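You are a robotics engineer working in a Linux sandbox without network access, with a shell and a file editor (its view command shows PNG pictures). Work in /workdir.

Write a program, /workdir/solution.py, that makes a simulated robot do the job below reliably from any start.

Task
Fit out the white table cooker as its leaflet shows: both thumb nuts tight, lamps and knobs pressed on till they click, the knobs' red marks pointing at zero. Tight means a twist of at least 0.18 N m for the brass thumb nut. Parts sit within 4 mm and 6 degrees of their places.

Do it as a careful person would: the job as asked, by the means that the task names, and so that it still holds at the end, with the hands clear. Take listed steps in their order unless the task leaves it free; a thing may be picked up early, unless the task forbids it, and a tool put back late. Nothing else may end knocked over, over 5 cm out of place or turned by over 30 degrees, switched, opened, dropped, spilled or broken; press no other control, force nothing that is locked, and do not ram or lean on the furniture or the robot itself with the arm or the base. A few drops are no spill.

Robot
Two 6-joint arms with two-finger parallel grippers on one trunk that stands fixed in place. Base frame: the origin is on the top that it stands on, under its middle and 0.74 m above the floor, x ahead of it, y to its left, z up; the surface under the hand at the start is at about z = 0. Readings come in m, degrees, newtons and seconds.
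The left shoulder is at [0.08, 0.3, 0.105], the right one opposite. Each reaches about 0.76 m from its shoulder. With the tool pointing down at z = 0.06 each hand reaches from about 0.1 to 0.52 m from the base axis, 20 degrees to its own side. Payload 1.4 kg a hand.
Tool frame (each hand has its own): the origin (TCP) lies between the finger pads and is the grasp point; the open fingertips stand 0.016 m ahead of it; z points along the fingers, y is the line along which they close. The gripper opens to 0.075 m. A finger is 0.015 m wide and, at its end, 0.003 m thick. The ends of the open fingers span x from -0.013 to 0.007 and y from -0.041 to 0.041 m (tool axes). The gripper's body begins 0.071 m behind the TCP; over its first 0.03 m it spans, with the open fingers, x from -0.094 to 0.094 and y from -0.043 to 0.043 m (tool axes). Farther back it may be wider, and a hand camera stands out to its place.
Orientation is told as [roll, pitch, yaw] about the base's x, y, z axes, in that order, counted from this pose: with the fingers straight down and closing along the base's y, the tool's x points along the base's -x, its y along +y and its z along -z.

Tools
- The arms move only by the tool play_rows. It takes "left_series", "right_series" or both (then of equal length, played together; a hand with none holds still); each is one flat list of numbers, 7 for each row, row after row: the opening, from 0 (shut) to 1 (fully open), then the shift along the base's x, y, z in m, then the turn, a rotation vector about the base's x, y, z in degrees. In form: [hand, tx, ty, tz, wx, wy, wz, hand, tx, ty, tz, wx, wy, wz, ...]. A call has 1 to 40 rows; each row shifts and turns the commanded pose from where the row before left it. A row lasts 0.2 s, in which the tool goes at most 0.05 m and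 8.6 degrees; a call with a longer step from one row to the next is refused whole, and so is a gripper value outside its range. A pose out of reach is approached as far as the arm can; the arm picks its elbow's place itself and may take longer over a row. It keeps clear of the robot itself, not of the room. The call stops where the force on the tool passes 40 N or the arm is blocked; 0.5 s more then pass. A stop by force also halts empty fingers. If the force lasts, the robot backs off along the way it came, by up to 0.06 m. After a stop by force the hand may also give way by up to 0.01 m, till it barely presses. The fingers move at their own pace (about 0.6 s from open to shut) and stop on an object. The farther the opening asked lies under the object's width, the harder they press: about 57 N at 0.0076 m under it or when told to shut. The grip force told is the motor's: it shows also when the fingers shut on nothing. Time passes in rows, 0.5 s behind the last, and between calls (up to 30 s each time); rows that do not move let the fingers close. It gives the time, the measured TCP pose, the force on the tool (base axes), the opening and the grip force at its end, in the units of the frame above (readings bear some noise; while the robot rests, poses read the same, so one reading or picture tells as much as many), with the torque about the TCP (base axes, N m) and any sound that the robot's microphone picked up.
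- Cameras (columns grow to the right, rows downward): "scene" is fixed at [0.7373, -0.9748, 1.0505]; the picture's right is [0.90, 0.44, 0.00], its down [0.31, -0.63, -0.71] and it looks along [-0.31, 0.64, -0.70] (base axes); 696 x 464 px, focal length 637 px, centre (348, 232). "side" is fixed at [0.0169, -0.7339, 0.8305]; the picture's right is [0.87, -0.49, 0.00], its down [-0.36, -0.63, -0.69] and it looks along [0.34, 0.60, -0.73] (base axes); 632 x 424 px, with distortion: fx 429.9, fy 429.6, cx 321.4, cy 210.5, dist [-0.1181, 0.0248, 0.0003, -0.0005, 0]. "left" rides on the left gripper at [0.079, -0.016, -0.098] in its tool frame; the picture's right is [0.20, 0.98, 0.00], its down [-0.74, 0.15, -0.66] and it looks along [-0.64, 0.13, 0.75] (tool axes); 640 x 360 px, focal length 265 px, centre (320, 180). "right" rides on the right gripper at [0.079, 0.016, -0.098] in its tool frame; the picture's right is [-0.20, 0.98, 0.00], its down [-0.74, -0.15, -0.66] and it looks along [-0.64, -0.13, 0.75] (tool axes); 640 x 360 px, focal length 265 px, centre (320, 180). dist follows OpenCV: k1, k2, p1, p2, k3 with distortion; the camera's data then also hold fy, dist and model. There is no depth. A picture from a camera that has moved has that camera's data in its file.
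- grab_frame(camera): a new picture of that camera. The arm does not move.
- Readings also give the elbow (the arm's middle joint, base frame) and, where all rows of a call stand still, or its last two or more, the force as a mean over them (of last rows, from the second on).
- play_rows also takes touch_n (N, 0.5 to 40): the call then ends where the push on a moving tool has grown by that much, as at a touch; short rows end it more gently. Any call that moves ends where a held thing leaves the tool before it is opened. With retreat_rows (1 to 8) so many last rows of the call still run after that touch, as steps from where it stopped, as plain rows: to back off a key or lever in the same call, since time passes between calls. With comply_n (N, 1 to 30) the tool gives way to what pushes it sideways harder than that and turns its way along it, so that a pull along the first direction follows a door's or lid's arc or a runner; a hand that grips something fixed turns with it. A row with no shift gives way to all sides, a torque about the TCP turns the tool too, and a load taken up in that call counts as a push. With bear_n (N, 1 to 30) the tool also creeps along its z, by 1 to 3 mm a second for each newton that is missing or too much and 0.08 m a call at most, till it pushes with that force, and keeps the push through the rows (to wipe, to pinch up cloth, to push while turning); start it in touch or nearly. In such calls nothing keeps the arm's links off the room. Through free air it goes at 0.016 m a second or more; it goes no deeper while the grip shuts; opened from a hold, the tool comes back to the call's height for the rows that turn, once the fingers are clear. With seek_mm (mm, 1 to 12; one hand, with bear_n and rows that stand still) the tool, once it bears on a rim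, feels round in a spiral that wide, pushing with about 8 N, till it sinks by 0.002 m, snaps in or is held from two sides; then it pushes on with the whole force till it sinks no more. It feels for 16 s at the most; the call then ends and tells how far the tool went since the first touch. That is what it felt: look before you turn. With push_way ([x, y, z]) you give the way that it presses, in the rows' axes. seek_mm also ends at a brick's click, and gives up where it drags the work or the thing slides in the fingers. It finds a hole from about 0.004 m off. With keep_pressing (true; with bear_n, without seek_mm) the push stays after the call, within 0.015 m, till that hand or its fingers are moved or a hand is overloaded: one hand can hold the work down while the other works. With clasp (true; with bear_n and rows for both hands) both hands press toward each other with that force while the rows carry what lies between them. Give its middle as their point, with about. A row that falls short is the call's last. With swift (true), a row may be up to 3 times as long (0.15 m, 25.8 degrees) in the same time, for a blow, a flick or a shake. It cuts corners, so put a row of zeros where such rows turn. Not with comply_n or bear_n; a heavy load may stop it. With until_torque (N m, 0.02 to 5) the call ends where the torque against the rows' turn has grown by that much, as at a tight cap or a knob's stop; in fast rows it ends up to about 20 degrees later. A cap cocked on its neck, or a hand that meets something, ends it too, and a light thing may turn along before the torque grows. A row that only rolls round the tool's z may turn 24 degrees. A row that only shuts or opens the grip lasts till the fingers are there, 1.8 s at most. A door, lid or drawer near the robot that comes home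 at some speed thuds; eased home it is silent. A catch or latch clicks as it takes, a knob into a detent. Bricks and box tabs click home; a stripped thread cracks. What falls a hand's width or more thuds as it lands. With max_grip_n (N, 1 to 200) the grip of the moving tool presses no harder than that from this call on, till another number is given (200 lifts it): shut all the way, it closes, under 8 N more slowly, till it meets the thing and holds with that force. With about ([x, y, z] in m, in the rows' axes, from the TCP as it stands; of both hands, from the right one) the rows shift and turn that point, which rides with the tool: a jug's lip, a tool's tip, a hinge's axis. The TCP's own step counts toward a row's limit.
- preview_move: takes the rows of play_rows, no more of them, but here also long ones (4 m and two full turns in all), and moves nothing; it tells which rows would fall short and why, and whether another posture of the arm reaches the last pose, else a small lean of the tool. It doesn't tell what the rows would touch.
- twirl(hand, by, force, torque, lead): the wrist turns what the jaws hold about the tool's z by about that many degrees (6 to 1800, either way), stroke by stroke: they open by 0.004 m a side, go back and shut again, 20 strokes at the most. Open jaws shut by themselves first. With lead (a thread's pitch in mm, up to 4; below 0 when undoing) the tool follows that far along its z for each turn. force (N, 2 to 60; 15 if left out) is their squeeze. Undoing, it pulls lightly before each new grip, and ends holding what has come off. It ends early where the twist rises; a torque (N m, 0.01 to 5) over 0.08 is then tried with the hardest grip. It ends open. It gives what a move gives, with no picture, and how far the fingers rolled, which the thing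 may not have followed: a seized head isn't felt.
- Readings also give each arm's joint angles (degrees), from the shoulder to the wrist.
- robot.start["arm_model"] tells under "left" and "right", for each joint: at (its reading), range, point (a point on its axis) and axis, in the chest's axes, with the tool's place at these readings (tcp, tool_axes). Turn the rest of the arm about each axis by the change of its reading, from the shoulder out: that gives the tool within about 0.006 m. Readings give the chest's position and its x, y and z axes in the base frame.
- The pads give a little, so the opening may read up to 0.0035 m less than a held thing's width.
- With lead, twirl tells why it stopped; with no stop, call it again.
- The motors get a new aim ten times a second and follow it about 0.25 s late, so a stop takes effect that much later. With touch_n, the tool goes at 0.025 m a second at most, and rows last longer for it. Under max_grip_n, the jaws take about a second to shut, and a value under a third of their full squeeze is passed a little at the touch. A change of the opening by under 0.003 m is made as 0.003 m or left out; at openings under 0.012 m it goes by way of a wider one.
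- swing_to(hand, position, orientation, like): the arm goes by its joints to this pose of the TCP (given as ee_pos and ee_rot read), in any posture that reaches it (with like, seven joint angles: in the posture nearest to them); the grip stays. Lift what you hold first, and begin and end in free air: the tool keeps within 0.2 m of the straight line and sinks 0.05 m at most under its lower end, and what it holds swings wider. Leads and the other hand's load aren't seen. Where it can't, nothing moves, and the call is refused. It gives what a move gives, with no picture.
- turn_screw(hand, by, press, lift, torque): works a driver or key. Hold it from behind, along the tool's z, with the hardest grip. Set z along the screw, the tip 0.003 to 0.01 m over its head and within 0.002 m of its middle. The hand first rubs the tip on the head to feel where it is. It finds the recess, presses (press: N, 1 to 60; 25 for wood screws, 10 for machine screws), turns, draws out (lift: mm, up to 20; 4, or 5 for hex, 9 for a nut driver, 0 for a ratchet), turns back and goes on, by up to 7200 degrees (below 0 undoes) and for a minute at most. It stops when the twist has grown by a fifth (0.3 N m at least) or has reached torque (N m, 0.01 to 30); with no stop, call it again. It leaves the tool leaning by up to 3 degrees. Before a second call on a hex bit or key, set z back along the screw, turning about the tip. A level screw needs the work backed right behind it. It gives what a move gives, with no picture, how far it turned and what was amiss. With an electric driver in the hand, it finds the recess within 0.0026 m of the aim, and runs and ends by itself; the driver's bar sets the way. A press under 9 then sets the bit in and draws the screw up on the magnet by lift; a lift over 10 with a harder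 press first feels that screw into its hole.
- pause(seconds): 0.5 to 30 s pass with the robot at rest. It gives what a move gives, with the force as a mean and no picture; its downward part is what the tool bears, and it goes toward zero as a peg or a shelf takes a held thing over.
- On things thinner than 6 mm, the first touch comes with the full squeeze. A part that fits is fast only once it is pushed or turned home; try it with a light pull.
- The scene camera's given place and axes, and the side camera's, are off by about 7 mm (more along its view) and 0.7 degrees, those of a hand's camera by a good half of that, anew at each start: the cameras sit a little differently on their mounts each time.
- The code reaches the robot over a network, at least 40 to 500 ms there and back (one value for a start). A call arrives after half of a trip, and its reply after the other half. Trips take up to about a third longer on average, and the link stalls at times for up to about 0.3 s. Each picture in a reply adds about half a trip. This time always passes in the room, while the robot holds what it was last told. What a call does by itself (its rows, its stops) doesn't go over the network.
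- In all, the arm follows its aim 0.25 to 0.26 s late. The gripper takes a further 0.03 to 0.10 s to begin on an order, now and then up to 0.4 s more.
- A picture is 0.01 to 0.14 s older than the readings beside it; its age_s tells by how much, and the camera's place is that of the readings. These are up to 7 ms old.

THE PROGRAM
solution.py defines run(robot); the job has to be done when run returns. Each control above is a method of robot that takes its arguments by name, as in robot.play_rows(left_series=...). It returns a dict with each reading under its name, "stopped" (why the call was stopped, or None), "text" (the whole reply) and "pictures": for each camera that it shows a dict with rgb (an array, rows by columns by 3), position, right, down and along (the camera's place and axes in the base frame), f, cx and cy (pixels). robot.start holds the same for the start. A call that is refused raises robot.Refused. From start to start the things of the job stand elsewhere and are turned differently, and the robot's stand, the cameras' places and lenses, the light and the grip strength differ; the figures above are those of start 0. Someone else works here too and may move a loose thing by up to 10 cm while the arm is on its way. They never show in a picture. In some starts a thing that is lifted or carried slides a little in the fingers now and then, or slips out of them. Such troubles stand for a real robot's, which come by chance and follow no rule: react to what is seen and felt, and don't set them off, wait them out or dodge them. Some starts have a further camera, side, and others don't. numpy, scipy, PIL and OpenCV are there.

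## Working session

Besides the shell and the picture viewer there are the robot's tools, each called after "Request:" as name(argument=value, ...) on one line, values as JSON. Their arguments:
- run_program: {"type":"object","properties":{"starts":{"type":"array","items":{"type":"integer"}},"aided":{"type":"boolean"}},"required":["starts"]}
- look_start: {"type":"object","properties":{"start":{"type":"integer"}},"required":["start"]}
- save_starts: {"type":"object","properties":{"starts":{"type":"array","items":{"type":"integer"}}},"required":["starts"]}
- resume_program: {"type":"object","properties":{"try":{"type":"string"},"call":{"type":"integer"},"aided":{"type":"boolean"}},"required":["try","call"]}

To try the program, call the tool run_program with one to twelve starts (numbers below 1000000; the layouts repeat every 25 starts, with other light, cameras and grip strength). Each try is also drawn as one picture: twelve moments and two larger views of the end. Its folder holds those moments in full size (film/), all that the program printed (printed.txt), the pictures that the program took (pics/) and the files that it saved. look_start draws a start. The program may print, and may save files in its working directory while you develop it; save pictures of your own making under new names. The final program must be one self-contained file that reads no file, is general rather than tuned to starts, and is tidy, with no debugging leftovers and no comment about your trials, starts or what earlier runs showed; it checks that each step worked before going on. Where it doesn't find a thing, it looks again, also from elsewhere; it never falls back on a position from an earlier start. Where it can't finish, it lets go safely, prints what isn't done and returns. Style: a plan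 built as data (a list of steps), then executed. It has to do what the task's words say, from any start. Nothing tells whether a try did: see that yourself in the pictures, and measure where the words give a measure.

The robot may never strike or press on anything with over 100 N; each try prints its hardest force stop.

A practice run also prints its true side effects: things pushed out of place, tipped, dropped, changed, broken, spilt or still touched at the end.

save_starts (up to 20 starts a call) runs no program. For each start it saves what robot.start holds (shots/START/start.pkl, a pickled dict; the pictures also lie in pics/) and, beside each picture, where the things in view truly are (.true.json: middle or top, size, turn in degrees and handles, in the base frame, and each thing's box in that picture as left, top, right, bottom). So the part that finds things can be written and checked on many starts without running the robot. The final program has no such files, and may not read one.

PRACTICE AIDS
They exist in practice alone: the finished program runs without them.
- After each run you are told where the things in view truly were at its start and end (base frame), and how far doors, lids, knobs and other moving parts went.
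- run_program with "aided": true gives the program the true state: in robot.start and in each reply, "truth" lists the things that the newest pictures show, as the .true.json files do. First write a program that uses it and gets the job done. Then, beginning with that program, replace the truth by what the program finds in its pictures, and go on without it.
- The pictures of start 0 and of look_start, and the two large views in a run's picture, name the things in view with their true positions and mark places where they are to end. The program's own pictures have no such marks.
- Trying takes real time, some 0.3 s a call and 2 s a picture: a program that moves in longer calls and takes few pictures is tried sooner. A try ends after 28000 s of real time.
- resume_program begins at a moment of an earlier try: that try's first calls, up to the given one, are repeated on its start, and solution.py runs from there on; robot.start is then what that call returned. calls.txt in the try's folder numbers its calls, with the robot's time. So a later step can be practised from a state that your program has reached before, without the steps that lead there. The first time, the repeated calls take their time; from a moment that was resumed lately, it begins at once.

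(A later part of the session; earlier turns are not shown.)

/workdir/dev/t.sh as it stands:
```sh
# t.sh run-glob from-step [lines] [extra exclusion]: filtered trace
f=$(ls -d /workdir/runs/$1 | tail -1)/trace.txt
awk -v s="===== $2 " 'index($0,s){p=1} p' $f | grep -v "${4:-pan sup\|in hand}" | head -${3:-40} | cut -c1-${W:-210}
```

Request:
run_program(starts=[76,81,82,83,87,88,89])

```text
start 76: the program ran to its end; ended at 611 s after 296 calls; force stops 0; side effects: none; picture: runs/017_start76/film.png
truly, at the start (base frame, m): table cooker pan middle [0.346, 0.056, 0.027], turned 90.0 degrees; support spring middle [0.398, -0.417, 0.007], turned 174.0 degrees; support spring middle [0.355, -0.347, 0.018], turned -158.0 degrees; support spring middle [0.431, -0.298, 0.018], turned 26.0 degrees; cooker element middle [0.229, -0.295, 0.023], turned 180.0 degrees; energy regulator middle [0.462, 0.465, 0.032], turned -52.0 degrees; support spring middle [0.493, -0.343, 0.007], turned 88.0 degrees; support spring middle [0.357, -0.202, 0.018], turned -101.0 degrees; support spring middle [0.358, -0.29, 0.018], turned 177.0 degrees; cooker element middle [0.229, 0.38, 0.023], turned 180.0 degrees; energy regulator middle [0.454, 0.401, 0.032], turned -170.0 degrees; porcelain terminal block middle [0.456, 0.304, 0.018], turned 90.0 degrees; suppressor capacitor middle [0.275, 0.513, 0.008], turned -2.0 degrees; control panel middle [0.14, 0.016, 0.026], turned 86.0 degrees; brass thumb nut middle [0.406, 0.304, 0.015], turned 150.0 degrees; control knob middle [0.381, 0.404, 0.017], turned 90.0 degrees
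truly, at the end (base frame, m): table cooker pan middle [0.346, 0.056, 0.027], turned 90.0 degrees; support spring middle [0.398, -0.417, 0.007], turned 174.0 degrees; support spring middle [0.355, -0.347, 0.018], turned -158.0 degrees; support spring middle [0.431, -0.298, 0.018], turned 26.0 degrees; cooker element middle [0.229, -0.295, 0.023], turned 180.0 degrees; energy regulator middle [0.452, 0.154, 0.032], turned 92.0 degrees; support spring middle [0.493, -0.343, 0.007], turned 88.0 degrees; support spring middle [0.357, -0.202, 0.018], turned -101.0 degrees; support spring middle [0.358, -0.29, 0.018], turned 177.0 degrees; cooker element middle [0.229, 0.38, 0.023], turned 180.0 degrees; energy regulator middle [0.452, -0.042, 0.032], turned 92.0 degrees; porcelain terminal block middle [0.456, 0.304, 0.018], turned 90.0 degrees; suppressor capacitor middle [0.275, 0.513, 0.008], turned -2.0 degrees; control panel middle [0.453, 0.056, 0.038], turned 90.0 degrees; brass thumb nut middle [0.406, 0.304, 0.015], turned 149.0 degrees; control knob middle [0.452, -0.042, 0.052], turned 92.0 degrees
  sighting 2 3 240 0.63
  sighting 2 3 244 0.61
fit left regulator: the left arm was stopped: stopped in row 3 (left hand): the held thing left the tool; the commanded pose is now the measured one
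fit left regulator: the fingers do not get down round the energy regulator
open []
calls 296 sim 610 real 922 cpu 51

start 81: the program ran to its end; ended at 618 s after 251 calls; force stops 0; side effects: none; picture: runs/017_start81/film.png
truly, at the start (base frame, m): table cooker pan middle [0.326, -0.007, 0.027], turned 90.0 degrees; support spring middle [0.499, -0.394, 0.007], turned 91.0 degrees; support spring middle [0.438, -0.467, 0.007], turned -172.0 degrees; support spring middle [0.356, -0.375, 0.018], turned -102.0 degrees; cooker element middle [0.229, -0.345, 0.023], turned 180.0 degrees; energy regulator middle [0.486, 0.447, 0.028], turned 66.0 degrees; support spring middle [0.471, -0.468, 0.007], turned 174.0 degrees; support spring middle [0.437, -0.382, 0.018], turned -140.0 degrees; support spring middle [0.39, -0.467, 0.007], turned -174.0 degrees; cooker element middle [0.229, 0.33, 0.023], turned 180.0 degrees; energy regulator middle [0.439, 0.358, 0.032], turned 161.0 degrees; porcelain terminal block middle [0.456, 0.254, 0.018], turned 90.0 degrees; suppressor capacitor middle [0.407, 0.248, 0.019], turned 90.0 degrees; control panel middle [0.131, -0.01, 0.026], turned 90.0 degrees; brass thumb nut middle [0.359, 0.244, 0.015], turned -90.0 degrees; control knob middle [0.381, 0.354, 0.017], turned 90.0 degrees
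truly, at the end (base frame, m): table cooker pan middle [0.326, -0.007, 0.027], turned 90.0 degrees; support spring middle [0.499, -0.394, 0.007], turned 91.0 degrees; support spring middle [0.438, -0.467, 0.007], turned -172.0 degrees; support spring middle [0.356, -0.375, 0.018], turned -102.0 degrees; cooker element middle [0.229, -0.345, 0.023], turned 180.0 degrees; energy regulator middle [0.486, 0.447, 0.028], turned 66.0 degrees; support spring middle [0.471, -0.468, 0.007], turned 174.0 degrees; support spring middle [0.437, -0.382, 0.018], turned -140.0 degrees; support spring middle [0.39, -0.467, 0.007], turned -174.0 degrees; cooker element middle [0.229, 0.33, 0.023], turned 180.0 degrees; energy regulator middle [0.439, 0.358, 0.032], turned 161.0 degrees; porcelain terminal block middle [0.456, 0.254, 0.018], turned 90.0 degrees; suppressor capacitor middle [0.407, 0.248, 0.019], turned 90.0 degrees; control panel middle [0.432, -0.008, 0.038], turned 90.0 degrees; brass thumb nut middle [0.359, 0.244, 0.015], turned -90.0 degrees; control knob middle [0.381, 0.354, 0.017], turned 90.0 degrees
fit right thumb nut: the fingers do not get down round the thumb nut
tighten right thumb nut: the right arm was stopped: stopped in row 19 (right hand): the held thing left the tool; the commanded pose is now the measured one
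tighten right thumb nut: the right arm was stopped: stopped in row 18 (right hand): the held thing left the tool; the commanded pose is now the measured one
tighten right thumb nut: the right arm was stopped: stopped in row 14 (right hand): the held thing left the tool; the commanded pose is now the measured one
tighten right thumb nut: the right arm was stopped: stopped in row 17 (right hand): the held thing left the tool; the commanded pose is now the measured one
tighten right thumb nut: the right arm was stopped: stopped in row 14 (right hand): the held thing left the tool; the commanded pose is now the measured one
tighten right thumb nut: the right arm was stopped: stopped in row 14 (right hand): the held thing left the tool; the commanded pose is now the measured one
tighten right thumb nut: the right arm was stopped: stopped in row 15 (right hand): the held thing left the tool; the commanded pose is now the measured one
tighten right thumb nut: the right arm was stopped: stopped in row 18 (right hand): the held thing left the tool; the commanded pose is now the measured one
tighten right thumb nut: the right arm was stopped: stopped in row 20 (right hand): the held thing left the tool; the commanded pose is now the measured one
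tighten right thumb nut: the right arm was stopped: stopped in row 26 (right hand): the held thing left the tool; the commanded pose is now the measured one
tighten right thumb nut: the right arm was stopped: stopped in row 26 (right hand): the held thing left the tool; the commanded pose is now the measured one
tighten right thumb nut: the right arm was stopped: stopped in row 27 (right hand): the held thing left the tool; the commanded pose is now the measured one
open [15, 16, 17]
calls 251 sim 618 real 929 cpu 59

start 82: the program ran to its end; ended at 854 s after 407 calls; force stops 0; side effects: none; picture: runs/017_start82/film.png
truly, at the start (base frame, m): table cooker pan middle [0.326, -0.01, 0.027], turned 90.0 degrees; support spring middle [0.376, -0.454, 0.01], turned -150.0 degrees; support spring middle [0.475, -0.351, 0.018], turned 81.0 degrees; support spring middle [0.424, -0.228, 0.007], turned -177.0 degrees; cooker element middle [0.229, -0.345, 0.023], turned 180.0 degrees; energy regulator middle [0.47, 0.4, 0.032], turned -78.0 degrees; support spring middle [0.467, -0.225, 0.007], turned -2.0 degrees; support spring middle [0.21, -0.467, 0.007], turned -176.0 degrees; support spring middle [0.395, -0.224, 0.007], turned 175.0 degrees; cooker element middle [0.229, 0.33, 0.023], turned 180.0 degrees; energy regulator middle [0.493, 0.318, 0.028], turned -82.0 degrees; porcelain terminal block middle [0.456, 0.254, 0.018], turned 90.0 degrees; suppressor capacitor middle [0.42, 0.345, 0.019], turned 94.0 degrees; control panel middle [0.131, -0.01, 0.026], turned 90.0 degrees; brass thumb nut middle [0.359, 0.244, 0.015], turned -90.0 degrees; control knob middle [0.381, 0.354, 0.017], turned 90.0 degrees
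truly, at the end (base frame, m): table cooker pan middle [0.326, -0.01, 0.027], turned 90.0 degrees; support spring middle [0.376, -0.454, 0.01], turned -150.0 degrees; support spring middle [0.475, -0.351, 0.018], turned 81.0 degrees; support spring middle [0.424, -0.228, 0.007], turned -177.0 degrees; cooker element middle [0.229, -0.345, 0.023], turned 180.0 degrees; energy regulator middle [0.432, -0.108, 0.032], turned 91.0 degrees; support spring middle [0.467, -0.225, 0.007], turned -2.0 degrees; support spring middle [0.21, -0.467, 0.007], turned -176.0 degrees; support spring middle [0.395, -0.224, 0.007], turned 175.0 degrees; cooker element middle [0.229, 0.33, 0.023], turned 180.0 degrees; energy regulator middle [0.432, 0.088, 0.032], turned 88.0 degrees; porcelain terminal block middle [0.456, 0.254, 0.018], turned 90.0 degrees; suppressor capacitor middle [0.42, 0.345, 0.019], turned 94.0 degrees; control panel middle [0.432, -0.01, 0.038], turned 90.0 degrees; brass thumb nut middle [0.359, 0.244, 0.015], turned -90.0 degrees; control knob middle [0.432, -0.108, 0.052], turned 86.0 degrees
fit right knob: the part does not go into its place
open []
calls 407 sim 854 real 1325 cpu 65

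start 83: the program ran to its end; ended at 269 s after 137 calls; force stops 0; side effects: none; picture: runs/017_start83/film.png
truly, at the start (base frame, m): table cooker pan middle [0.337, -0.011, 0.027], turned 90.0 degrees; support spring middle [0.413, -0.419, 0.018], turned -40.0 degrees; support spring middle [0.475, -0.371, 0.018], turned 129.0 degrees; support spring middle [0.349, -0.247, 0.018], turned 43.0 degrees; cooker element middle [0.229, -0.345, 0.023], turned 180.0 degrees; energy regulator middle [0.491, 0.432, 0.029], turned -153.0 degrees; support spring middle [0.449, -0.464, 0.007], turned -8.0 degrees; support spring middle [0.254, -0.224, 0.007], turned -178.0 degrees; support spring middle [0.336, -0.455, 0.01], turned -47.0 degrees; cooker element middle [0.229, 0.33, 0.023], turned -180.0 degrees; energy regulator middle [0.419, 0.278, 0.032], turned 43.0 degrees; porcelain terminal block middle [0.5, 0.237, 0.011], turned 82.0 degrees; suppressor capacitor middle [0.463, 0.381, 0.019], turned -17.0 degrees; control panel middle [0.133, -0.027, 0.026], turned 95.0 degrees; brass thumb nut middle [0.359, 0.244, 0.015], turned -90.0 degrees; control knob middle [0.388, 0.365, 0.017], turned 125.0 degrees
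truly, at the end (base frame, m): table cooker pan middle [0.337, -0.011, 0.027], turned 90.0 degrees; support spring middle [0.413, -0.419, 0.018], turned -40.0 degrees; support spring middle [0.475, -0.371, 0.018], turned 129.0 degrees; support spring middle [0.349, -0.247, 0.018], turned 43.0 degrees; cooker element middle [0.229, -0.345, 0.023], turned -180.0 degrees; energy regulator middle [0.491, 0.432, 0.029], turned -153.0 degrees; support spring middle [0.449, -0.464, 0.007], turned -8.0 degrees; support spring middle [0.254, -0.224, 0.007], turned -178.0 degrees; support spring middle [0.336, -0.455, 0.01], turned -47.0 degrees; cooker element middle [0.229, 0.33, 0.023], turned -180.0 degrees; energy regulator middle [0.419, 0.278, 0.032], turned 43.0 degrees; porcelain terminal block middle [0.5, 0.237, 0.011], turned 82.0 degrees; suppressor capacitor middle [0.463, 0.381, 0.019], turned -17.0 degrees; control panel middle [0.443, -0.012, 0.038], turned 90.0 degrees; brass thumb nut middle [0.359, 0.244, 0.015], turned -90.0 degrees; control knob middle [0.388, 0.365, 0.017], turned 125.0 degrees
open []
calls 137 sim 268 real 472 cpu 47

start 87: the program ran to its end; ended at 493 s after 215 calls; force stops 0; side effects: none; picture: runs/017_start87/film.png
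truly, at the start (base frame, m): table cooker pan middle [0.326, -0.01, 0.027], turned 90.0 degrees; support spring middle [0.353, -0.327, 0.018], turned 10.0 degrees; support spring middle [0.493, -0.379, 0.007], turned 88.0 degrees; support spring middle [0.43, -0.228, 0.007], turned -1.0 degrees; cooker element middle [0.229, -0.345, 0.023], turned 180.0 degrees; energy regulator middle [0.45, 0.43, 0.032], turned -176.0 degrees; support spring middle [0.349, -0.406, 0.018], turned -146.0 degrees; support spring middle [0.484, -0.413, 0.01], turned -98.0 degrees; support spring middle [0.442, -0.403, 0.018], turned -174.0 degrees; cooker element middle [0.229, 0.33, 0.023], turned 180.0 degrees; energy regulator middle [0.487, 0.319, 0.029], turned -107.0 degrees; porcelain terminal block middle [0.456, 0.254, 0.018], turned 90.0 degrees; suppressor capacitor middle [0.292, 0.451, 0.008], turned 170.0 degrees; control panel middle [0.131, -0.01, 0.026], turned 90.0 degrees; brass thumb nut middle [0.399, 0.251, 0.015], turned 14.0 degrees; control knob middle [0.381, 0.354, 0.017], turned 90.0 degrees
truly, at the end (base frame, m): table cooker pan middle [0.326, -0.01, 0.027], turned 90.0 degrees; support spring middle [0.353, -0.327, 0.018], turned 10.0 degrees; support spring middle [0.493, -0.379, 0.007], turned 88.0 degrees; support spring middle [0.43, -0.228, 0.007], turned -1.0 degrees; cooker element middle [0.229, -0.345, 0.023], turned -180.0 degrees; energy regulator middle [0.432, -0.108, 0.032], turned 91.0 degrees; support spring middle [0.349, -0.406, 0.018], turned -146.0 degrees; support spring middle [0.484, -0.413, 0.01], turned -98.0 degrees; support spring middle [0.442, -0.403, 0.018], turned -174.0 degrees; cooker element middle [0.227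, 0.332, 0.023], turned 180.0 degrees; energy regulator middle [0.431, 0.088, 0.032], turned 90.0 degrees; porcelain terminal block middle [0.456, 0.254, 0.018], turned 90.0 degrees; suppressor capacitor middle [0.292, 0.451, 0.008], turned 170.0 degrees; control panel middle [0.431, -0.011, 0.038], turned 90.0 degrees; brass thumb nut middle [0.399, 0.251, 0.015], turned 14.0 degrees; control knob middle [0.432, -0.108, 0.052], turned 93.0 degrees
open []
calls 215 sim 493 real 745 cpu 52

start 88: the program ran to its end; ended at 613 s after 238 calls; force stops 0; side effects: none; picture: runs/017_start88/film.png
truly, at the start (base frame, m): table cooker pan middle [0.326, -0.01, 0.027], turned 90.0 degrees; support spring middle [0.417, -0.335, 0.018], turned 95.0 degrees; support spring middle [0.439, -0.224, 0.007], turned 175.0 degrees; support spring middle [0.355, -0.353, 0.018], turned -75.0 degrees; cooker element middle [0.229, -0.345, 0.023], turned 180.0 degrees; energy regulator middle [0.449, 0.402, 0.032], turned 90.0 degrees; support spring middle [0.366, -0.315, 0.018], turned 17.0 degrees; support spring middle [0.445, -0.385, 0.018], turned -160.0 degrees; support spring middle [0.486, -0.295, 0.01], turned -72.0 degrees; cooker element middle [0.229, 0.33, 0.023], turned 180.0 degrees; energy regulator middle [0.449, 0.328, 0.032], turned 90.0 degrees; porcelain terminal block middle [0.464, 0.275, 0.018], turned -166.0 degrees; suppressor capacitor middle [0.482, 0.215, 0.011], turned 0.0 degrees; control panel middle [0.131, -0.01, 0.026], turned 90.0 degrees; brass thumb nut middle [0.359, 0.244, 0.015], turned -90.0 degrees; control knob middle [0.396, 0.345, 0.017], turned -83.0 degrees
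truly, at the end (base frame, m): table cooker pan middle [0.326, -0.01, 0.027], turned 90.0 degrees; support spring middle [0.417, -0.335, 0.018], turned 95.0 degrees; support spring middle [0.439, -0.224, 0.007], turned 175.0 degrees; support spring middle [0.355, -0.353, 0.018], turned -75.0 degrees; cooker element middle [0.229, -0.345, 0.023], turned 180.0 degrees; energy regulator middle [0.449, 0.402, 0.032], turned 90.0 degrees; support spring middle [0.366, -0.315, 0.018], turned 17.0 degrees; support spring middle [0.445, -0.385, 0.018], turned -160.0 degrees; support spring middle [0.486, -0.295, 0.01], turned -72.0 degrees; cooker element middle [0.229, 0.33, 0.023], turned -180.0 degrees; energy regulator middle [0.449, 0.328, 0.032], turned 90.0 degrees; porcelain terminal block middle [0.464, 0.275, 0.018], turned -166.0 degrees; suppressor capacitor middle [0.482, 0.215, 0.011], turned 0.0 degrees; control panel middle [0.432, -0.01, 0.038], turned 90.0 degrees; brass thumb nut middle [0.431, -0.176, 0.046], turned 107.0 degrees; control knob middle [0.396, 0.345, 0.017], turned -83.0 degrees
tighten right thumb nut: the right arm was stopped: stopped in row 16 (right hand): the held thing left the tool; the commanded pose is now the measured one
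tighten right thumb nut: the right arm was stopped: stopped in row 22 (right hand): the held thing left the tool; the commanded pose is now the measured one
tighten right thumb nut: the right arm was stopped: stopped in row 17 (right hand): the held thing left the tool; the commanded pose is now the measured one
tighten right thumb nut: the right arm was stopped: stopped in row 21 (right hand): the held thing left the tool; the commanded pose is now the measured one
tighten right thumb nut: the right arm was stopped: stopped in row 17 (right hand): the held thing left the tool; the commanded pose is now the measured one
tighten right thumb nut: the right arm was stopped: stopped in row 18 (right hand): the held thing left the tool; the commanded pose is now the measured one
tighten right thumb nut: the right arm was stopped: stopped in row 17 (right hand): the held thing left the tool; the commanded pose is now the measured one
tighten right thumb nut: the right arm was stopped: stopped in row 20 (right hand): the held thing left the tool; the commanded pose is now the measured one
tighten right thumb nut: the right arm was stopped: stopped in row 12 (right hand): the held thing left the tool; the commanded pose is now the measured one
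tighten right thumb nut: the right arm was stopped: stopped in row 11 (right hand): the held thing left the tool; the commanded pose is now the measured one
tighten right thumb nut: the right arm was stopped: stopped in row 17 (right hand): the held thing left the tool; the commanded pose is now the measured one
tighten right thumb nut: the right arm was stopped: stopped in row 17 (right hand): the held thing left the tool; the commanded pose is now the measured one
open [15, 18, 19, 20, 21]
calls 238 sim 612 real 877 cpu 48

start 89: the program ran to its end; ended at 734 s after 322 calls; force stops 0; side effects: none; picture: runs/017_start89/film.png
truly, at the start (base frame, m): table cooker pan middle [0.326, -0.01, 0.027], turned 90.0 degrees; support spring middle [0.361, -0.455, 0.01], turned 89.0 degrees; support spring middle [0.493, -0.316, 0.007], turned 90.0 degrees; support spring middle [0.394, -0.388, 0.018], turned -104.0 degrees; cooker element middle [0.229, -0.345, 0.023], turned 180.0 degrees; energy regulator middle [0.486, 0.396, 0.029], turned -103.0 degrees; support spring middle [0.407, -0.444, 0.018], turned -131.0 degrees; support spring middle [0.43, -0.355, 0.018], turned 57.0 degrees; support spring middle [0.349, -0.235, 0.01], turned 87.0 degrees; cooker element middle [0.23, 0.33, 0.023], turned -178.0 degrees; energy regulator middle [0.45, 0.336, 0.032], turned 92.0 degrees; porcelain terminal block middle [0.46, 0.262, 0.018], turned 92.0 degrees; suppressor capacitor middle [0.403, 0.278, 0.019], turned 173.0 degrees; control panel middle [0.129, -0.004, 0.026], turned 92.0 degrees; brass thumb nut middle [0.424, 0.224, 0.01], turned -111.0 degrees; control knob middle [0.381, 0.359, 0.017], turned 92.0 degrees
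truly, at the end (base frame, m): table cooker pan middle [0.325, -0.01, 0.027], turned 90.0 degrees; support spring middle [0.361, -0.455, 0.01], turned 89.0 degrees; support spring middle [0.493, -0.316, 0.007], turned 90.0 degrees; support spring middle [0.394, -0.388, 0.018], turned -104.0 degrees; cooker element middle [0.229, -0.345, 0.023], turned 180.0 degrees; energy regulator middle [0.486, 0.396, 0.029], turned -103.0 degrees; support spring middle [0.407, -0.444, 0.018], turned -131.0 degrees; support spring middle [0.43, -0.355, 0.018], turned 57.0 degrees; support spring middle [0.349, -0.235, 0.01], turned 87.0 degrees; cooker element middle [0.23, 0.33, 0.023], turned -178.0 degrees; energy regulator middle [0.45, 0.336, 0.032], turned 92.0 degrees; porcelain terminal block middle [0.46, 0.262, 0.018], turned 92.0 degrees; suppressor capacitor middle [0.403, 0.278, 0.019], turned 173.0 degrees; control panel middle [0.431, -0.011, 0.038], turned 90.0 degrees; brass thumb nut middle [0.424, 0.224, 0.01], turned -111.0 degrees; control knob middle [0.381, 0.359, 0.017], turned 92.0 degrees
fit right thumb nut: the part does not go into its place
tighten right thumb nut: the right arm was stopped: stopped in row 20 (right hand): the held thing left the tool; the commanded pose is now the measured one
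tighten right thumb nut: the right arm was stopped: stopped in row 21 (right hand): the held thing left the tool; the commanded pose is now the measured one
tighten right thumb nut: the right arm was stopped: stopped in row 16 (right hand): the held thing left the tool; the commanded pose is now the measured one
tighten right thumb nut: the right arm was stopped: stopped in row 26 (right hand): the held thing left the tool; the commanded pose is now the measured one
tighten right thumb nut: the right arm was stopped: stopped in row 21 (right hand): the held thing left the tool; the commanded pose is now the measured one
tighten right thumb nut: the right arm was stopped: stopped in row 21 (right hand): the held thing left the tool; the commanded pose is now the measured one
tighten right thumb nut: the right arm was stopped: stopped in row 16 (right hand): the held thing left the tool; the commanded pose is now the measured one
tighten right thumb nut: the right arm was stopped: stopped in row 15 (right hand): the held thing left the tool; the commanded pose is now the measured one
tighten right thumb nut: the right arm was stopped: stopped in row 21 (right hand): the held thing left the tool; the commanded pose is now the measured one
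tighten right thumb nut: the right arm was stopped: stopped in row 16 (right hand): the held thing left the tool; the commanded pose is now the measured one
tighten right thumb nut: the right arm was stopped: stopped in row 16 (right hand): the held thing left the tool; the commanded pose is now the measured one
tighten right thumb nut: the right arm was stopped: stopped in row 16 (right hand): the held thing left the tool; the commanded pose is now the measured one
open [15, 16, 17, 18, 19, 20, 21]
calls 322 sim 734 real 1151 cpu 55
```

```bash
cd /workdir; sh dev/t.sh 017_start88 15 70 "pan sup" | cut -c1-200; echo; sh dev/t.sh 017_start83 18 60 "pan sup\|in hand"| cut -c1-170
```

```text
 110 ===== 15 tighten right thumb nut try 1 t 241 real 417
 113 straddle right 245 tilt 0 [0.1 -0.0 3.3 | -0.1 -0.5 0.1]
 115 stroke 0 [0.0, -0.11, 0.06] [0.9, 0.6, 3.0] grip 14.0 [-0.3 1.8 -1.0 | 0.1 0.5 0.8]
 119 stroke 1 [-0.01, 0.12, 0.05] [1.6, -0.5, 1.4] grip 11.9 [-0.1 3.2 -0.3 | 0.6 0.1 0.5]
 123 stroke 2 [0.0, 0.03, -0.01] [0.7, -0.1, 1.4] grip 8.0 [-0.1 3.3 -1.2 | 0.5 0.1 0.6]
 127 stroke 3 [0.01, 0.01, 0.06] [1.2, -0.9, 2.5] grip 9.6 [-0.4 2.1 -1.6 | 0.4 0.3 0.2]
 131 stroke 4 [-0.03, 0.03, 0.07] [1.1, 1.3, 1.2] grip 13.4 [-0.3 2.5 -1.1 | 0.2 0.5 0.3]
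 135 stroke 5 [-0.06, 0.03, 0.08] [1.8, 0.7, 0.9] grip 9.2 [-0.4 2.2 -1.1 | 0.3 0.4 0.3]
 139 stroke 6 [0.0, 0.04, -0.01] [1.8, 0.3, 2.3] grip 11.3 [-0.4 1.8 -1.4 | 0.2 0.2 -0.1]
 143 stroke 7 [0.01, 0.06, -0.01] [2.5, 0.0, 1.5] grip 12.4 [-0.2 2.2 -1.4 | 0.3 -0.0 0.4]
 147 stroke 8 [-0.01, -0.04, 0.02] [1.0, -0.7, 1.2] grip 10.7 [-0.7 2.0 -2.1 | 0.1 0.1 0.2]
 151 TROUBLE the right arm was stopped: stopped in row 16 (right hand): the held thing left the tool; the commanded pose is now the measured one 
 151 ===== 15 tighten right thumb nut try 2 t 422 real 637
 157 straddle right 245 tilt 0 [-0.4 0.2 1.1 | 0.1 0.3 0.2]
 159 TROUBLE the right arm was stopped: stopped in row 22 (right hand): the held thing left the tool; the commanded pose is now the measured one 
 159 ===== 15 tighten right thumb nut try 3 t 440 real 656
 165 straddle right 245 tilt 0 [0.4 0.3 1.2 | 0.2 -0.1 0.1]
 167 TROUBLE the right arm was stopped: stopped in row 17 (right hand): the held thing left the tool; the commanded pose is now the measured one 
 167 ===== 15 tighten right thumb nut try 4 t 459 real 676
 173 straddle right 245 tilt 0 [0.3 -0.1 2.6 | 0.0 0.0 -0.0]
 175 TROUBLE the right arm was stopped: stopped in row 21 (right hand): the held thing left the tool; the commanded pose is now the measured one 
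 175 ===== 15 tighten right thumb nut try 5 t 478 real 696
 180 straddle right 245 tilt 0 [0.8 -0.2 1.2 | 0.2 -0.2 0.1]
 182 TROUBLE the right arm was stopped: stopped in row 17 (right hand): the held thing left the tool; the commanded pose is now the measured one 
 182 ===== 15 tighten right thumb nut try 6 t 495 real 721
 187 straddle right 245 tilt 0 [-0.0 2.2 1.9 | 0.2 0.2 0.3]
 189 TROUBLE the right arm was stopped: stopped in row 18 (right hand): the held thing left the tool; the commanded pose is now the measured one 
 189 ===== 15 tighten right thumb nut try 7 t 511 real 746
 195 straddle right 245 tilt 0 [-0.2 -1.2 -0.2 | 0.1 0.0 -0.1]
 197 TROUBLE the right arm was stopped: stopped in row 17 (right hand): the held thing left the tool; the commanded pose is now the measured one 
 197 ===== 15 tighten right thumb nut try 8 t 528 real 769
 203 straddle right 245 tilt 0 [-0.0 -0.4 1.8 | 0.1 0.0 -0.1]
 205 TROUBLE the right arm was stopped: stopped in row 20 (right hand): the held thing left the tool; the commanded pose is now the measured one 
 205 ===== 15 tighten right thumb nut try 9 t 545 real 791
 210 straddle right 245 tilt 0 [-0.4 1.9 1.8 | 0.1 -0.0 0.6]
 212 TROUBLE the right arm was stopped: stopped in row 12 (right hand): the held thing left the tool; the commanded pose is now the measured one 
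 212 ===== 15 tighten right thumb nut try 10 t 560 real 809
 218 straddle right 245 tilt 0 [-0.5 2.7 -0.4 | 0.0 -0.1 0.5]
 220 TROUBLE the right arm was stopped: stopped in row 11 (right hand): the held thing left the tool; the commanded pose is now the measured one 
 220 ===== 15 tighten right thumb nut try 11 t 576 real 827
 225 straddle right 245 tilt 0 [0.0 -0.8 1.1 | 0.1 -0.1 -0.3]
 227 TROUBLE the right arm was stopped: stopped in row 17 (right hand): the held thing left the tool; the commanded pose is now the measured one 
 227 ===== 15 tighten right thumb nut try 12 t 590 real 846
 232 straddle right 245 tilt 0 [0.9 -0.4 2.8 | 0.3 -0.2 -0.1]
 234 TROUBLE the right arm was stopped: stopped in row 17 (right hand): the held thing left the tool; the commanded pose is now the measured one 
 238 ===== end

  81 ===== 18 fit orange lamp try 1 t 171 real 305
  81 plan orange lamp ['1.40 right', '-9.00 left'] tilt 7
  83 track orange lamp sup 0.53/0.58 n 64 mean 2.4 merit 0.82 moved [0.4 -2.2 -0.0 | -0.0 0.0 -0.2] #6
  84 grip off [0.6 -0.1 0.4 | 0.2 0.0 -0.0]
  85 width 13.6 of 15.0 force 27 [1.2 0.1 0.5 | -0.0 0.2 -0.0]
  87 track orange lamp sup 0.76/0.70 n 34 mean 0.4 merit 0.80 moved [0.0 -0.7 -0.2 | -0.8 0.1 -0.4] #7
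  87 goal quality 1.44
  89 track orange lamp sup 0.76/0.76 n 37 mean 1.4 merit 0.90 moved [0.1 0.9 -0.2 | 1.7 0.7 -1.1] #8
  91 dab 0 hover [0.5 0.7 7.4] aim [0. 0.] landed [ 0.3 -1.5 -8.9] [-0.6  0.9 -0.1] [0.5, 0.0, 0.7]
  93 track orange lamp sup 0.47/0.50 n 22 mean 0.8 merit 0.58 moved [0.4 -0.2 -0.0 | -0.0 -0.2 0.0] #9
  93 seen [1.3 0.1 0.8 | -1.6 -1.4 1.5] high 1.0 early 0 IN
  96 track orange lamp sup 0.50/0.53 n 41 mean 1.6 merit 0.68 moved [-0.2 -0.4 -0.6 | -0.0 -0.0 0.2] #10
  96 CHECK orange lamp [-0.2 -0.4 -0.6 | -0.0 -0.0 0.2]
  96 ===== 19 press orange lamp try 1 t 190 real 343
 100 push 8 0 [-0.9 0.3 1.9 | 0.2 0.4 0.2] [0.0, -0.3, 7.6]
 101 push 14 0 [-2.8 0.4 -0.2 | 0.1 0.9 0.3] [0.9, 0.1, 13.3]
 102 push 19 0 [-3.5 0.6 -1.4 | 0.1 1.2 0.3] [0.7, 1.6, 17.6]
 103 push 23 0 [-5.1 -0.3 -3.7 | -0.1 1.6 0.4] [-0.4, -0.5, 22.2]
 104 push 15 3 [-2.2 -0.6 -0.7 | 0.1 1.0 0.3] [0.4, -0.5, 15.4]
 105 HEARD snap
 105 push 20 5 [-2.8 -0.8 -2.3 | 0.1 1.5 0.4] [0.5, -0.2, 19.7]
 108 track orange lamp sup 0.48/0.50 n 26 mean 1.4 merit 0.63 moved [-0.4 -0.1 0.5 | -0.0 -0.0 -0.1] #11
 108 CHECK orange lamp [-0.4 -0.1 0.5 | -0.0 -0.0 -0.1]
 108 ===== 20 fit red lamp try 1 t 213 real 387
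 108 plan red lamp ['1.24 right', '-9.00 left'] tilt 15
 110 track red lamp sup 0.77/0.76 n 45 mean 3.3 merit 1.09 moved [0.5 -1.8 0.0 | -0.0 0.0 -0.5] #12
 111 grip off [0.4 -1.0 -0.6 | 0.1 0.0 -0.1]
 112 width 14.7 of 15.0 force 31 [0.8 0.4 1.9 | 0.0 0.2 -0.2]
 114 track red lamp sup 0.72/0.72 n 41 mean 1.5 merit 0.87 moved [0.2 0.5 0.1 | 0.0 0.5 0.9] #13
 114 goal quality 1.16
 116 track red lamp sup 0.51/0.49 n 38 mean 0.5 merit 0.56 moved [-0.0 -0.6 0.1 | -0.1 0.2 -0.1] #14
 118 dab 0 hover [0.7 0.  7.6] aim [0. 0.] landed [-0.4  0.1 -4.4] [-0.   0.7  0.1] [-1.2, -1.0, -0.1]
 120 track red lamp sup 0.35/0.39 n 26 mean 0.9 merit 0.47 moved [1.0 -2.6 -0.2 | -2.5 -0.7 -0.9] #15
 120 seen [1.0 -1.2 1.6 | -2.5 -0.6 -0.8] high 1.9 early 6 IN
 123 track red lamp sup 0.55/0.63 n 38 mean 1.3 merit 0.75 moved [0.4 0.5 -0.9 | -0.0 0.0 0.0] #16
 123 CHECK red lamp [0.4 0.5 -0.9 | -0.0 0.0 0.0]
 123 ===== 21 press red lamp try 1 t 235 real 428
 128 push 8 0 [1.4 2.2 0.4 | 0.7 -0.2 -0.1] [0.5, 1.3, 7.9]
 129 push 14 0 [0.6 3.8 -1.7 | 1.3 0.1 -0.0] [0.5, -0.8, 13.3]
 130 push 19 0 [0.4 4.4 -3.1 | 1.4 0.3 -0.1] [0.2, -0.2, 18.0]
 131 push 23 0 [-0.6 5.3 -5.9 | 1.6 0.6 -0.1] [-0.5, -1.4, 23.2]
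 132 push 15 3 [0.7 3.8 -2.6 | 1.3 0.3 -0.4] [-1.9, 0.6, 14.2]
 133 HEARD snap
 133 push 20 5 [0.3 3.0 -4.0 | 1.4 0.6 -0.8] [-1.7, 0.1, 19.6]
 136 track red lamp sup 0.45/0.41 n 30 mean 1.3 merit 0.58 moved [0.2 0.6 1.0 | -0.0 0.0 0.1] #17
 136 CHECK red lamp [0.2 0.6 1.0 | -0.0 0.0 0.1]
 137 ===== end
```

```bash
cd /workdir; for s in 76 82 87; do echo "--- $s"; sh dev/t.sh 017_start$s 22 200 "pan sup\|in hand\|track\|marks\|plan\|goal\|grip off\|width\|push\|dab" | cut -c1-170; done
```

```text
--- 76
 163 ===== 22 fit right knob try 1 t 351 real 596
 174 seen [-0.7 -1.4 9.0 | -0.2 -0.1 0.7] high 9.1 early 0 
 188 seen [-0.4 -1.2 0.9 | -0.8 -1.0 -0.5] high 1.3 early 0 IN
 191 CHECK right knob [-0.6 2.0 -0.5 | -0.1 0.0 -1.7]
 191 ===== 23 press right knob try 1 t 400 real 656
 199 HEARD snap
 202 CHECK right knob [0.8 1.3 2.1 | -0.1 -0.0 -10.9]
 202 ===== 24 point right knob try 1 t 424 real 681
 208 CHECK right knob [0.6 0.9 0.9 | -0.0 0.0 -12.1]
 208 CHECK right knob [0.6 1.0 0.9 | 0.0 0.0 -12.2]
 208 CHECK right knob [0.6 1.8 -0.3 | 0.1 0.0 -9.0]
 208 MARK OFF -12.1
 211 straddle right 170 tilt 16 [0.3 0.7 0.6 | 0.1 -0.1 -0.2]
 213 turned [-0.2 0.5 1.9 | -0.0 -0.2 11.5] -0.04
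 221 CHECK right knob [-0.3 0.5 0.6 | 0.0 0.0 -3.6]
 221 CHECK right knob [-0.3 0.6 0.8 | 0.0 0.0 -3.4]
 221 CHECK right knob [-0.1 1.3 -0.4 | 0.1 0.0 0.6]
 221 MARK OFF -3.4
 224 straddle right 170 tilt 16 [0.8 0.5 1.5 | 0.2 -0.4 -0.0]
 226 turned [0.9 -0.7 0.4 | -0.1 -0.1 2.9] -0.07
 234 CHECK right knob [-0.2 0.6 0.6 | 0.0 0.0 -2.2]
 234 CHECK right knob [-0.3 0.6 0.7 | 0.0 0.0 -2.1]
 234 CHECK right knob [-0.7 2.1 0.7 | 0.2 0.1 2.3]
 234 MARK OFF -2.1
 237 straddle right 170 tilt 16 [1.7 0.9 0.2 | 0.1 -0.3 -0.0]
 239 turned [0.9 -1.0 0.0 | -0.1 -0.1 1.8] -0.08
 247 CHECK right knob [-1.0 0.9 -0.9 | 0.1 0.0 2.4]
 247 CHECK right knob [-0.2 0.7 0.5 | 0.1 0.0 -2.0]
 247 CHECK right knob [-0.3 0.6 0.7 | 0.0 0.0 -2.0]
 247 MARK OFF -2.0
 247 ===== 25 fit left knob try 1 t 510 real 785
 259 seen [-0.7 2.3 10.4 | 0.4 0.4 0.4] high 10.6 early 0 
 263 seen [-0.4 0.7 -0.3 | -0.0 -0.1 -0.4] high -0.2 early 0 IN
 266 CHECK left knob [-0.3 1.1 0.3 | 0.0 0.0 -3.3]
 266 ===== 26 press left knob try 1 t 546 real 839
 272 HEARD snap
 275 CHECK left knob [0.6 -0.9 1.9 | -0.0 -0.0 -8.1]
 275 ===== 27 point left knob try 1 t 563 real 862
 281 CHECK left knob [0.4 -0.5 1.0 | -0.0 -0.0 -7.6]
 281 CHECK left knob [-0.3 -0.4 1.1 | 0.0 -0.0 -5.5]
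 281 CHECK left knob [0.2 0.9 0.9 | -0.0 -0.0 1.0]
 281 MARK OFF -5.5
 282 BIAS RESET [ 0.039  1.116 -2.513  2.21  -0.002 -0.075]
 284 straddle left 245 tilt 0 [2.7 -1.9 2.9 | 0.5 0.1 0.4]
 286 turned [0.7 -1.6 0.4 | 0.8 0.6 5.2] -0.08
 295 CHECK left knob [1.1 -1.3 0.8 | -0.0 -0.0 -2.7]
 295 CHECK left knob [0.4 -0.8 0.3 | 0.2 -0.0 -0.5]
 295 CHECK left knob [0.7 0.3 1.1 | -0.0 -0.0 6.0]
 295 MARK OFF -0.5
 296 ===== end
--- 82
 213 ===== 22 fit right knob try 1 t 468 real 707
 225 seen [-0.2 -0.1 9.3 | 0.5 -0.6 -0.1] high 9.5 early 0 
 238 seen [0.4 1.7 12.1 | 0.8 -1.1 0.4] high 12.5 early 0 
 251 seen [-0.1 -1.6 10.6 | 0.1 -1.2 0.2] high 10.9 early 0 
 264 seen [-0.2 1.7 8.9 | 0.6 -1.0 0.1] high 9.2 early 0 
 277 seen [0.5 -1.6 10.3 | -0.8 -0.9 -0.1] high 10.7 early 0 
 290 seen [1.1 2.4 10.8 | -0.9 -1.4 0.2] high 11.3 early 0 
 292 stopover 1.0 [ 0.322 -0.134  0.008]
 304 inspect knob (np.float64(0.78), '[0.5 0.1 0.1 | -0.1 -0.1 -1.6]', array([0., 0., 1.])) ['#54', '#55', '#56']
 310 rescan [ 0.421 -0.097] missing ['thumb nut'] ['#57', '#58', '#59']
 310 TROUBLE the part does not go into its place 
 310 ===== 22 fit right knob try 2 t 666 real 1031
 321 seen [1.2 -0.7 10.8 | -0.4 -0.4 0.2] high 10.9 early 0 
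 331 seen [-0.0 0.8 -0.0 | 0.3 -0.2 0.4] high 0.1 early 0 IN
 334 CHECK right knob [-0.3 1.0 0.2 | 0.1 -0.0 -1.5]
 334 ===== 23 press right knob try 1 t 711 real 1108
 340 HEARD snap
 343 CHECK right knob [-0.6 0.9 1.1 | 0.1 -0.1 -2.3]
 343 ===== 24 point right knob try 1 t 725 real 1133
 349 CHECK right knob [-0.7 1.1 0.6 | 0.1 -0.0 -2.1]
 349 CHECK right knob [-0.7 1.1 0.7 | 0.0 -0.0 -1.9]
 349 CHECK right knob [-0.6 0.1 1.0 | 0.0 -0.0 -9.3]
 349 MARK OFF -2.1
 352 straddle right 250 tilt 0 [-0.3 0.1 -1.1 | -0.1 0.1 -0.1]
 354 turned [0.3 1.4 -0.1 | 0.1 -0.1 1.7] -0.03
 362 CHECK right knob [0.0 1.4 0.8 | 0.1 -0.0 -1.0]
 362 CHECK right knob [-0.0 1.4 0.8 | 0.1 -0.0 -1.0]
 362 CHECK right knob [0.1 0.4 0.9 | 0.0 -0.0 -7.3]
 362 MARK OFF -1.0
 362 ===== 25 fit left knob try 1 t 765 real 1190
 375 seen [0.1 0.3 -0.3 | -0.1 0.0 0.4] high -0.2 early 0 IN
 378 CHECK left knob [0.6 -0.0 -0.3 | 0.0 0.0 2.2]
 378 ===== 26 press left knob try 1 t 794 real 1240
 384 HEARD snap
 387 CHECK left knob [0.3 -0.1 0.9 | 0.0 -0.1 1.7]
 387 ===== 27 point left knob try 1 t 808 real 1265
 393 CHECK left knob [0.2 0.1 1.0 | 0.0 -0.0 2.0]
 393 CHECK left knob [-0.1 0.5 0.5 | 0.0 -0.0 7.2]
 393 CHECK left knob [0.1 1.1 0.5 | -0.0 -0.0 14.0]
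 393 MARK OFF 7.2
 396 straddle left 250 tilt 0 [-1.6 -0.9 -2.0 | 0.1 0.6 0.0]
 398 turned [0.2 0.8 0.6 | -0.0 -0.3 -6.6] 0.04
 406 CHECK left knob [0.9 0.9 0.6 | -0.0 -0.0 6.2]
 406 CHECK left knob [0.8 0.5 0.7 | 0.0 0.0 1.3]
 406 CHECK left knob [1.1 -0.1 0.8 | 0.0 -0.0 -3.3]
 406 MARK OFF 1.3
 407 ===== end
--- 87
 161 ===== 22 fit right knob try 1 t 380 real 615
 173 seen [0.6 -0.0 10.5 | 0.2 -1.1 0.0] high 10.8 early 0 
 181 seen [-0.7 1.1 0.3 | -0.5 -0.7 0.3] high 0.5 early 0 IN
 184 CHECK right knob [-0.8 0.8 -0.7 | 0.0 0.0 1.2]
 184 ===== 23 press right knob try 1 t 426 real 671
 192 HEARD snap
 195 CHECK right knob [-0.6 0.6 1.3 | 0.0 0.0 -1.8]
 195 ===== 24 point right knob try 1 t 451 real 698
 201 CHECK right knob [-1.0 0.8 0.6 | 0.1 0.0 -2.9]
 201 CHECK right knob [-1.1 0.8 0.4 | 0.1 0.0 -4.0]
 201 CHECK right knob [-1.3 1.1 0.0 | 0.1 0.0 1.0]
 201 MARK OFF -2.9
 204 straddle right 250 tilt 0 [1.8 -0.8 0.7 | 0.1 -0.1 -0.4]
 206 turned [-0.1 0.1 -0.2 | 0.1 0.1 2.6] -0.04
 214 CHECK right knob [-0.6 1.2 0.9 | 0.1 0.0 -0.9]
 214 CHECK right knob [-0.6 1.2 0.5 | 0.0 -0.0 -0.8]
 214 CHECK right knob [-0.9 1.3 -0.2 | 0.1 0.0 3.5]
 214 MARK OFF -0.8
 215 ===== end
```

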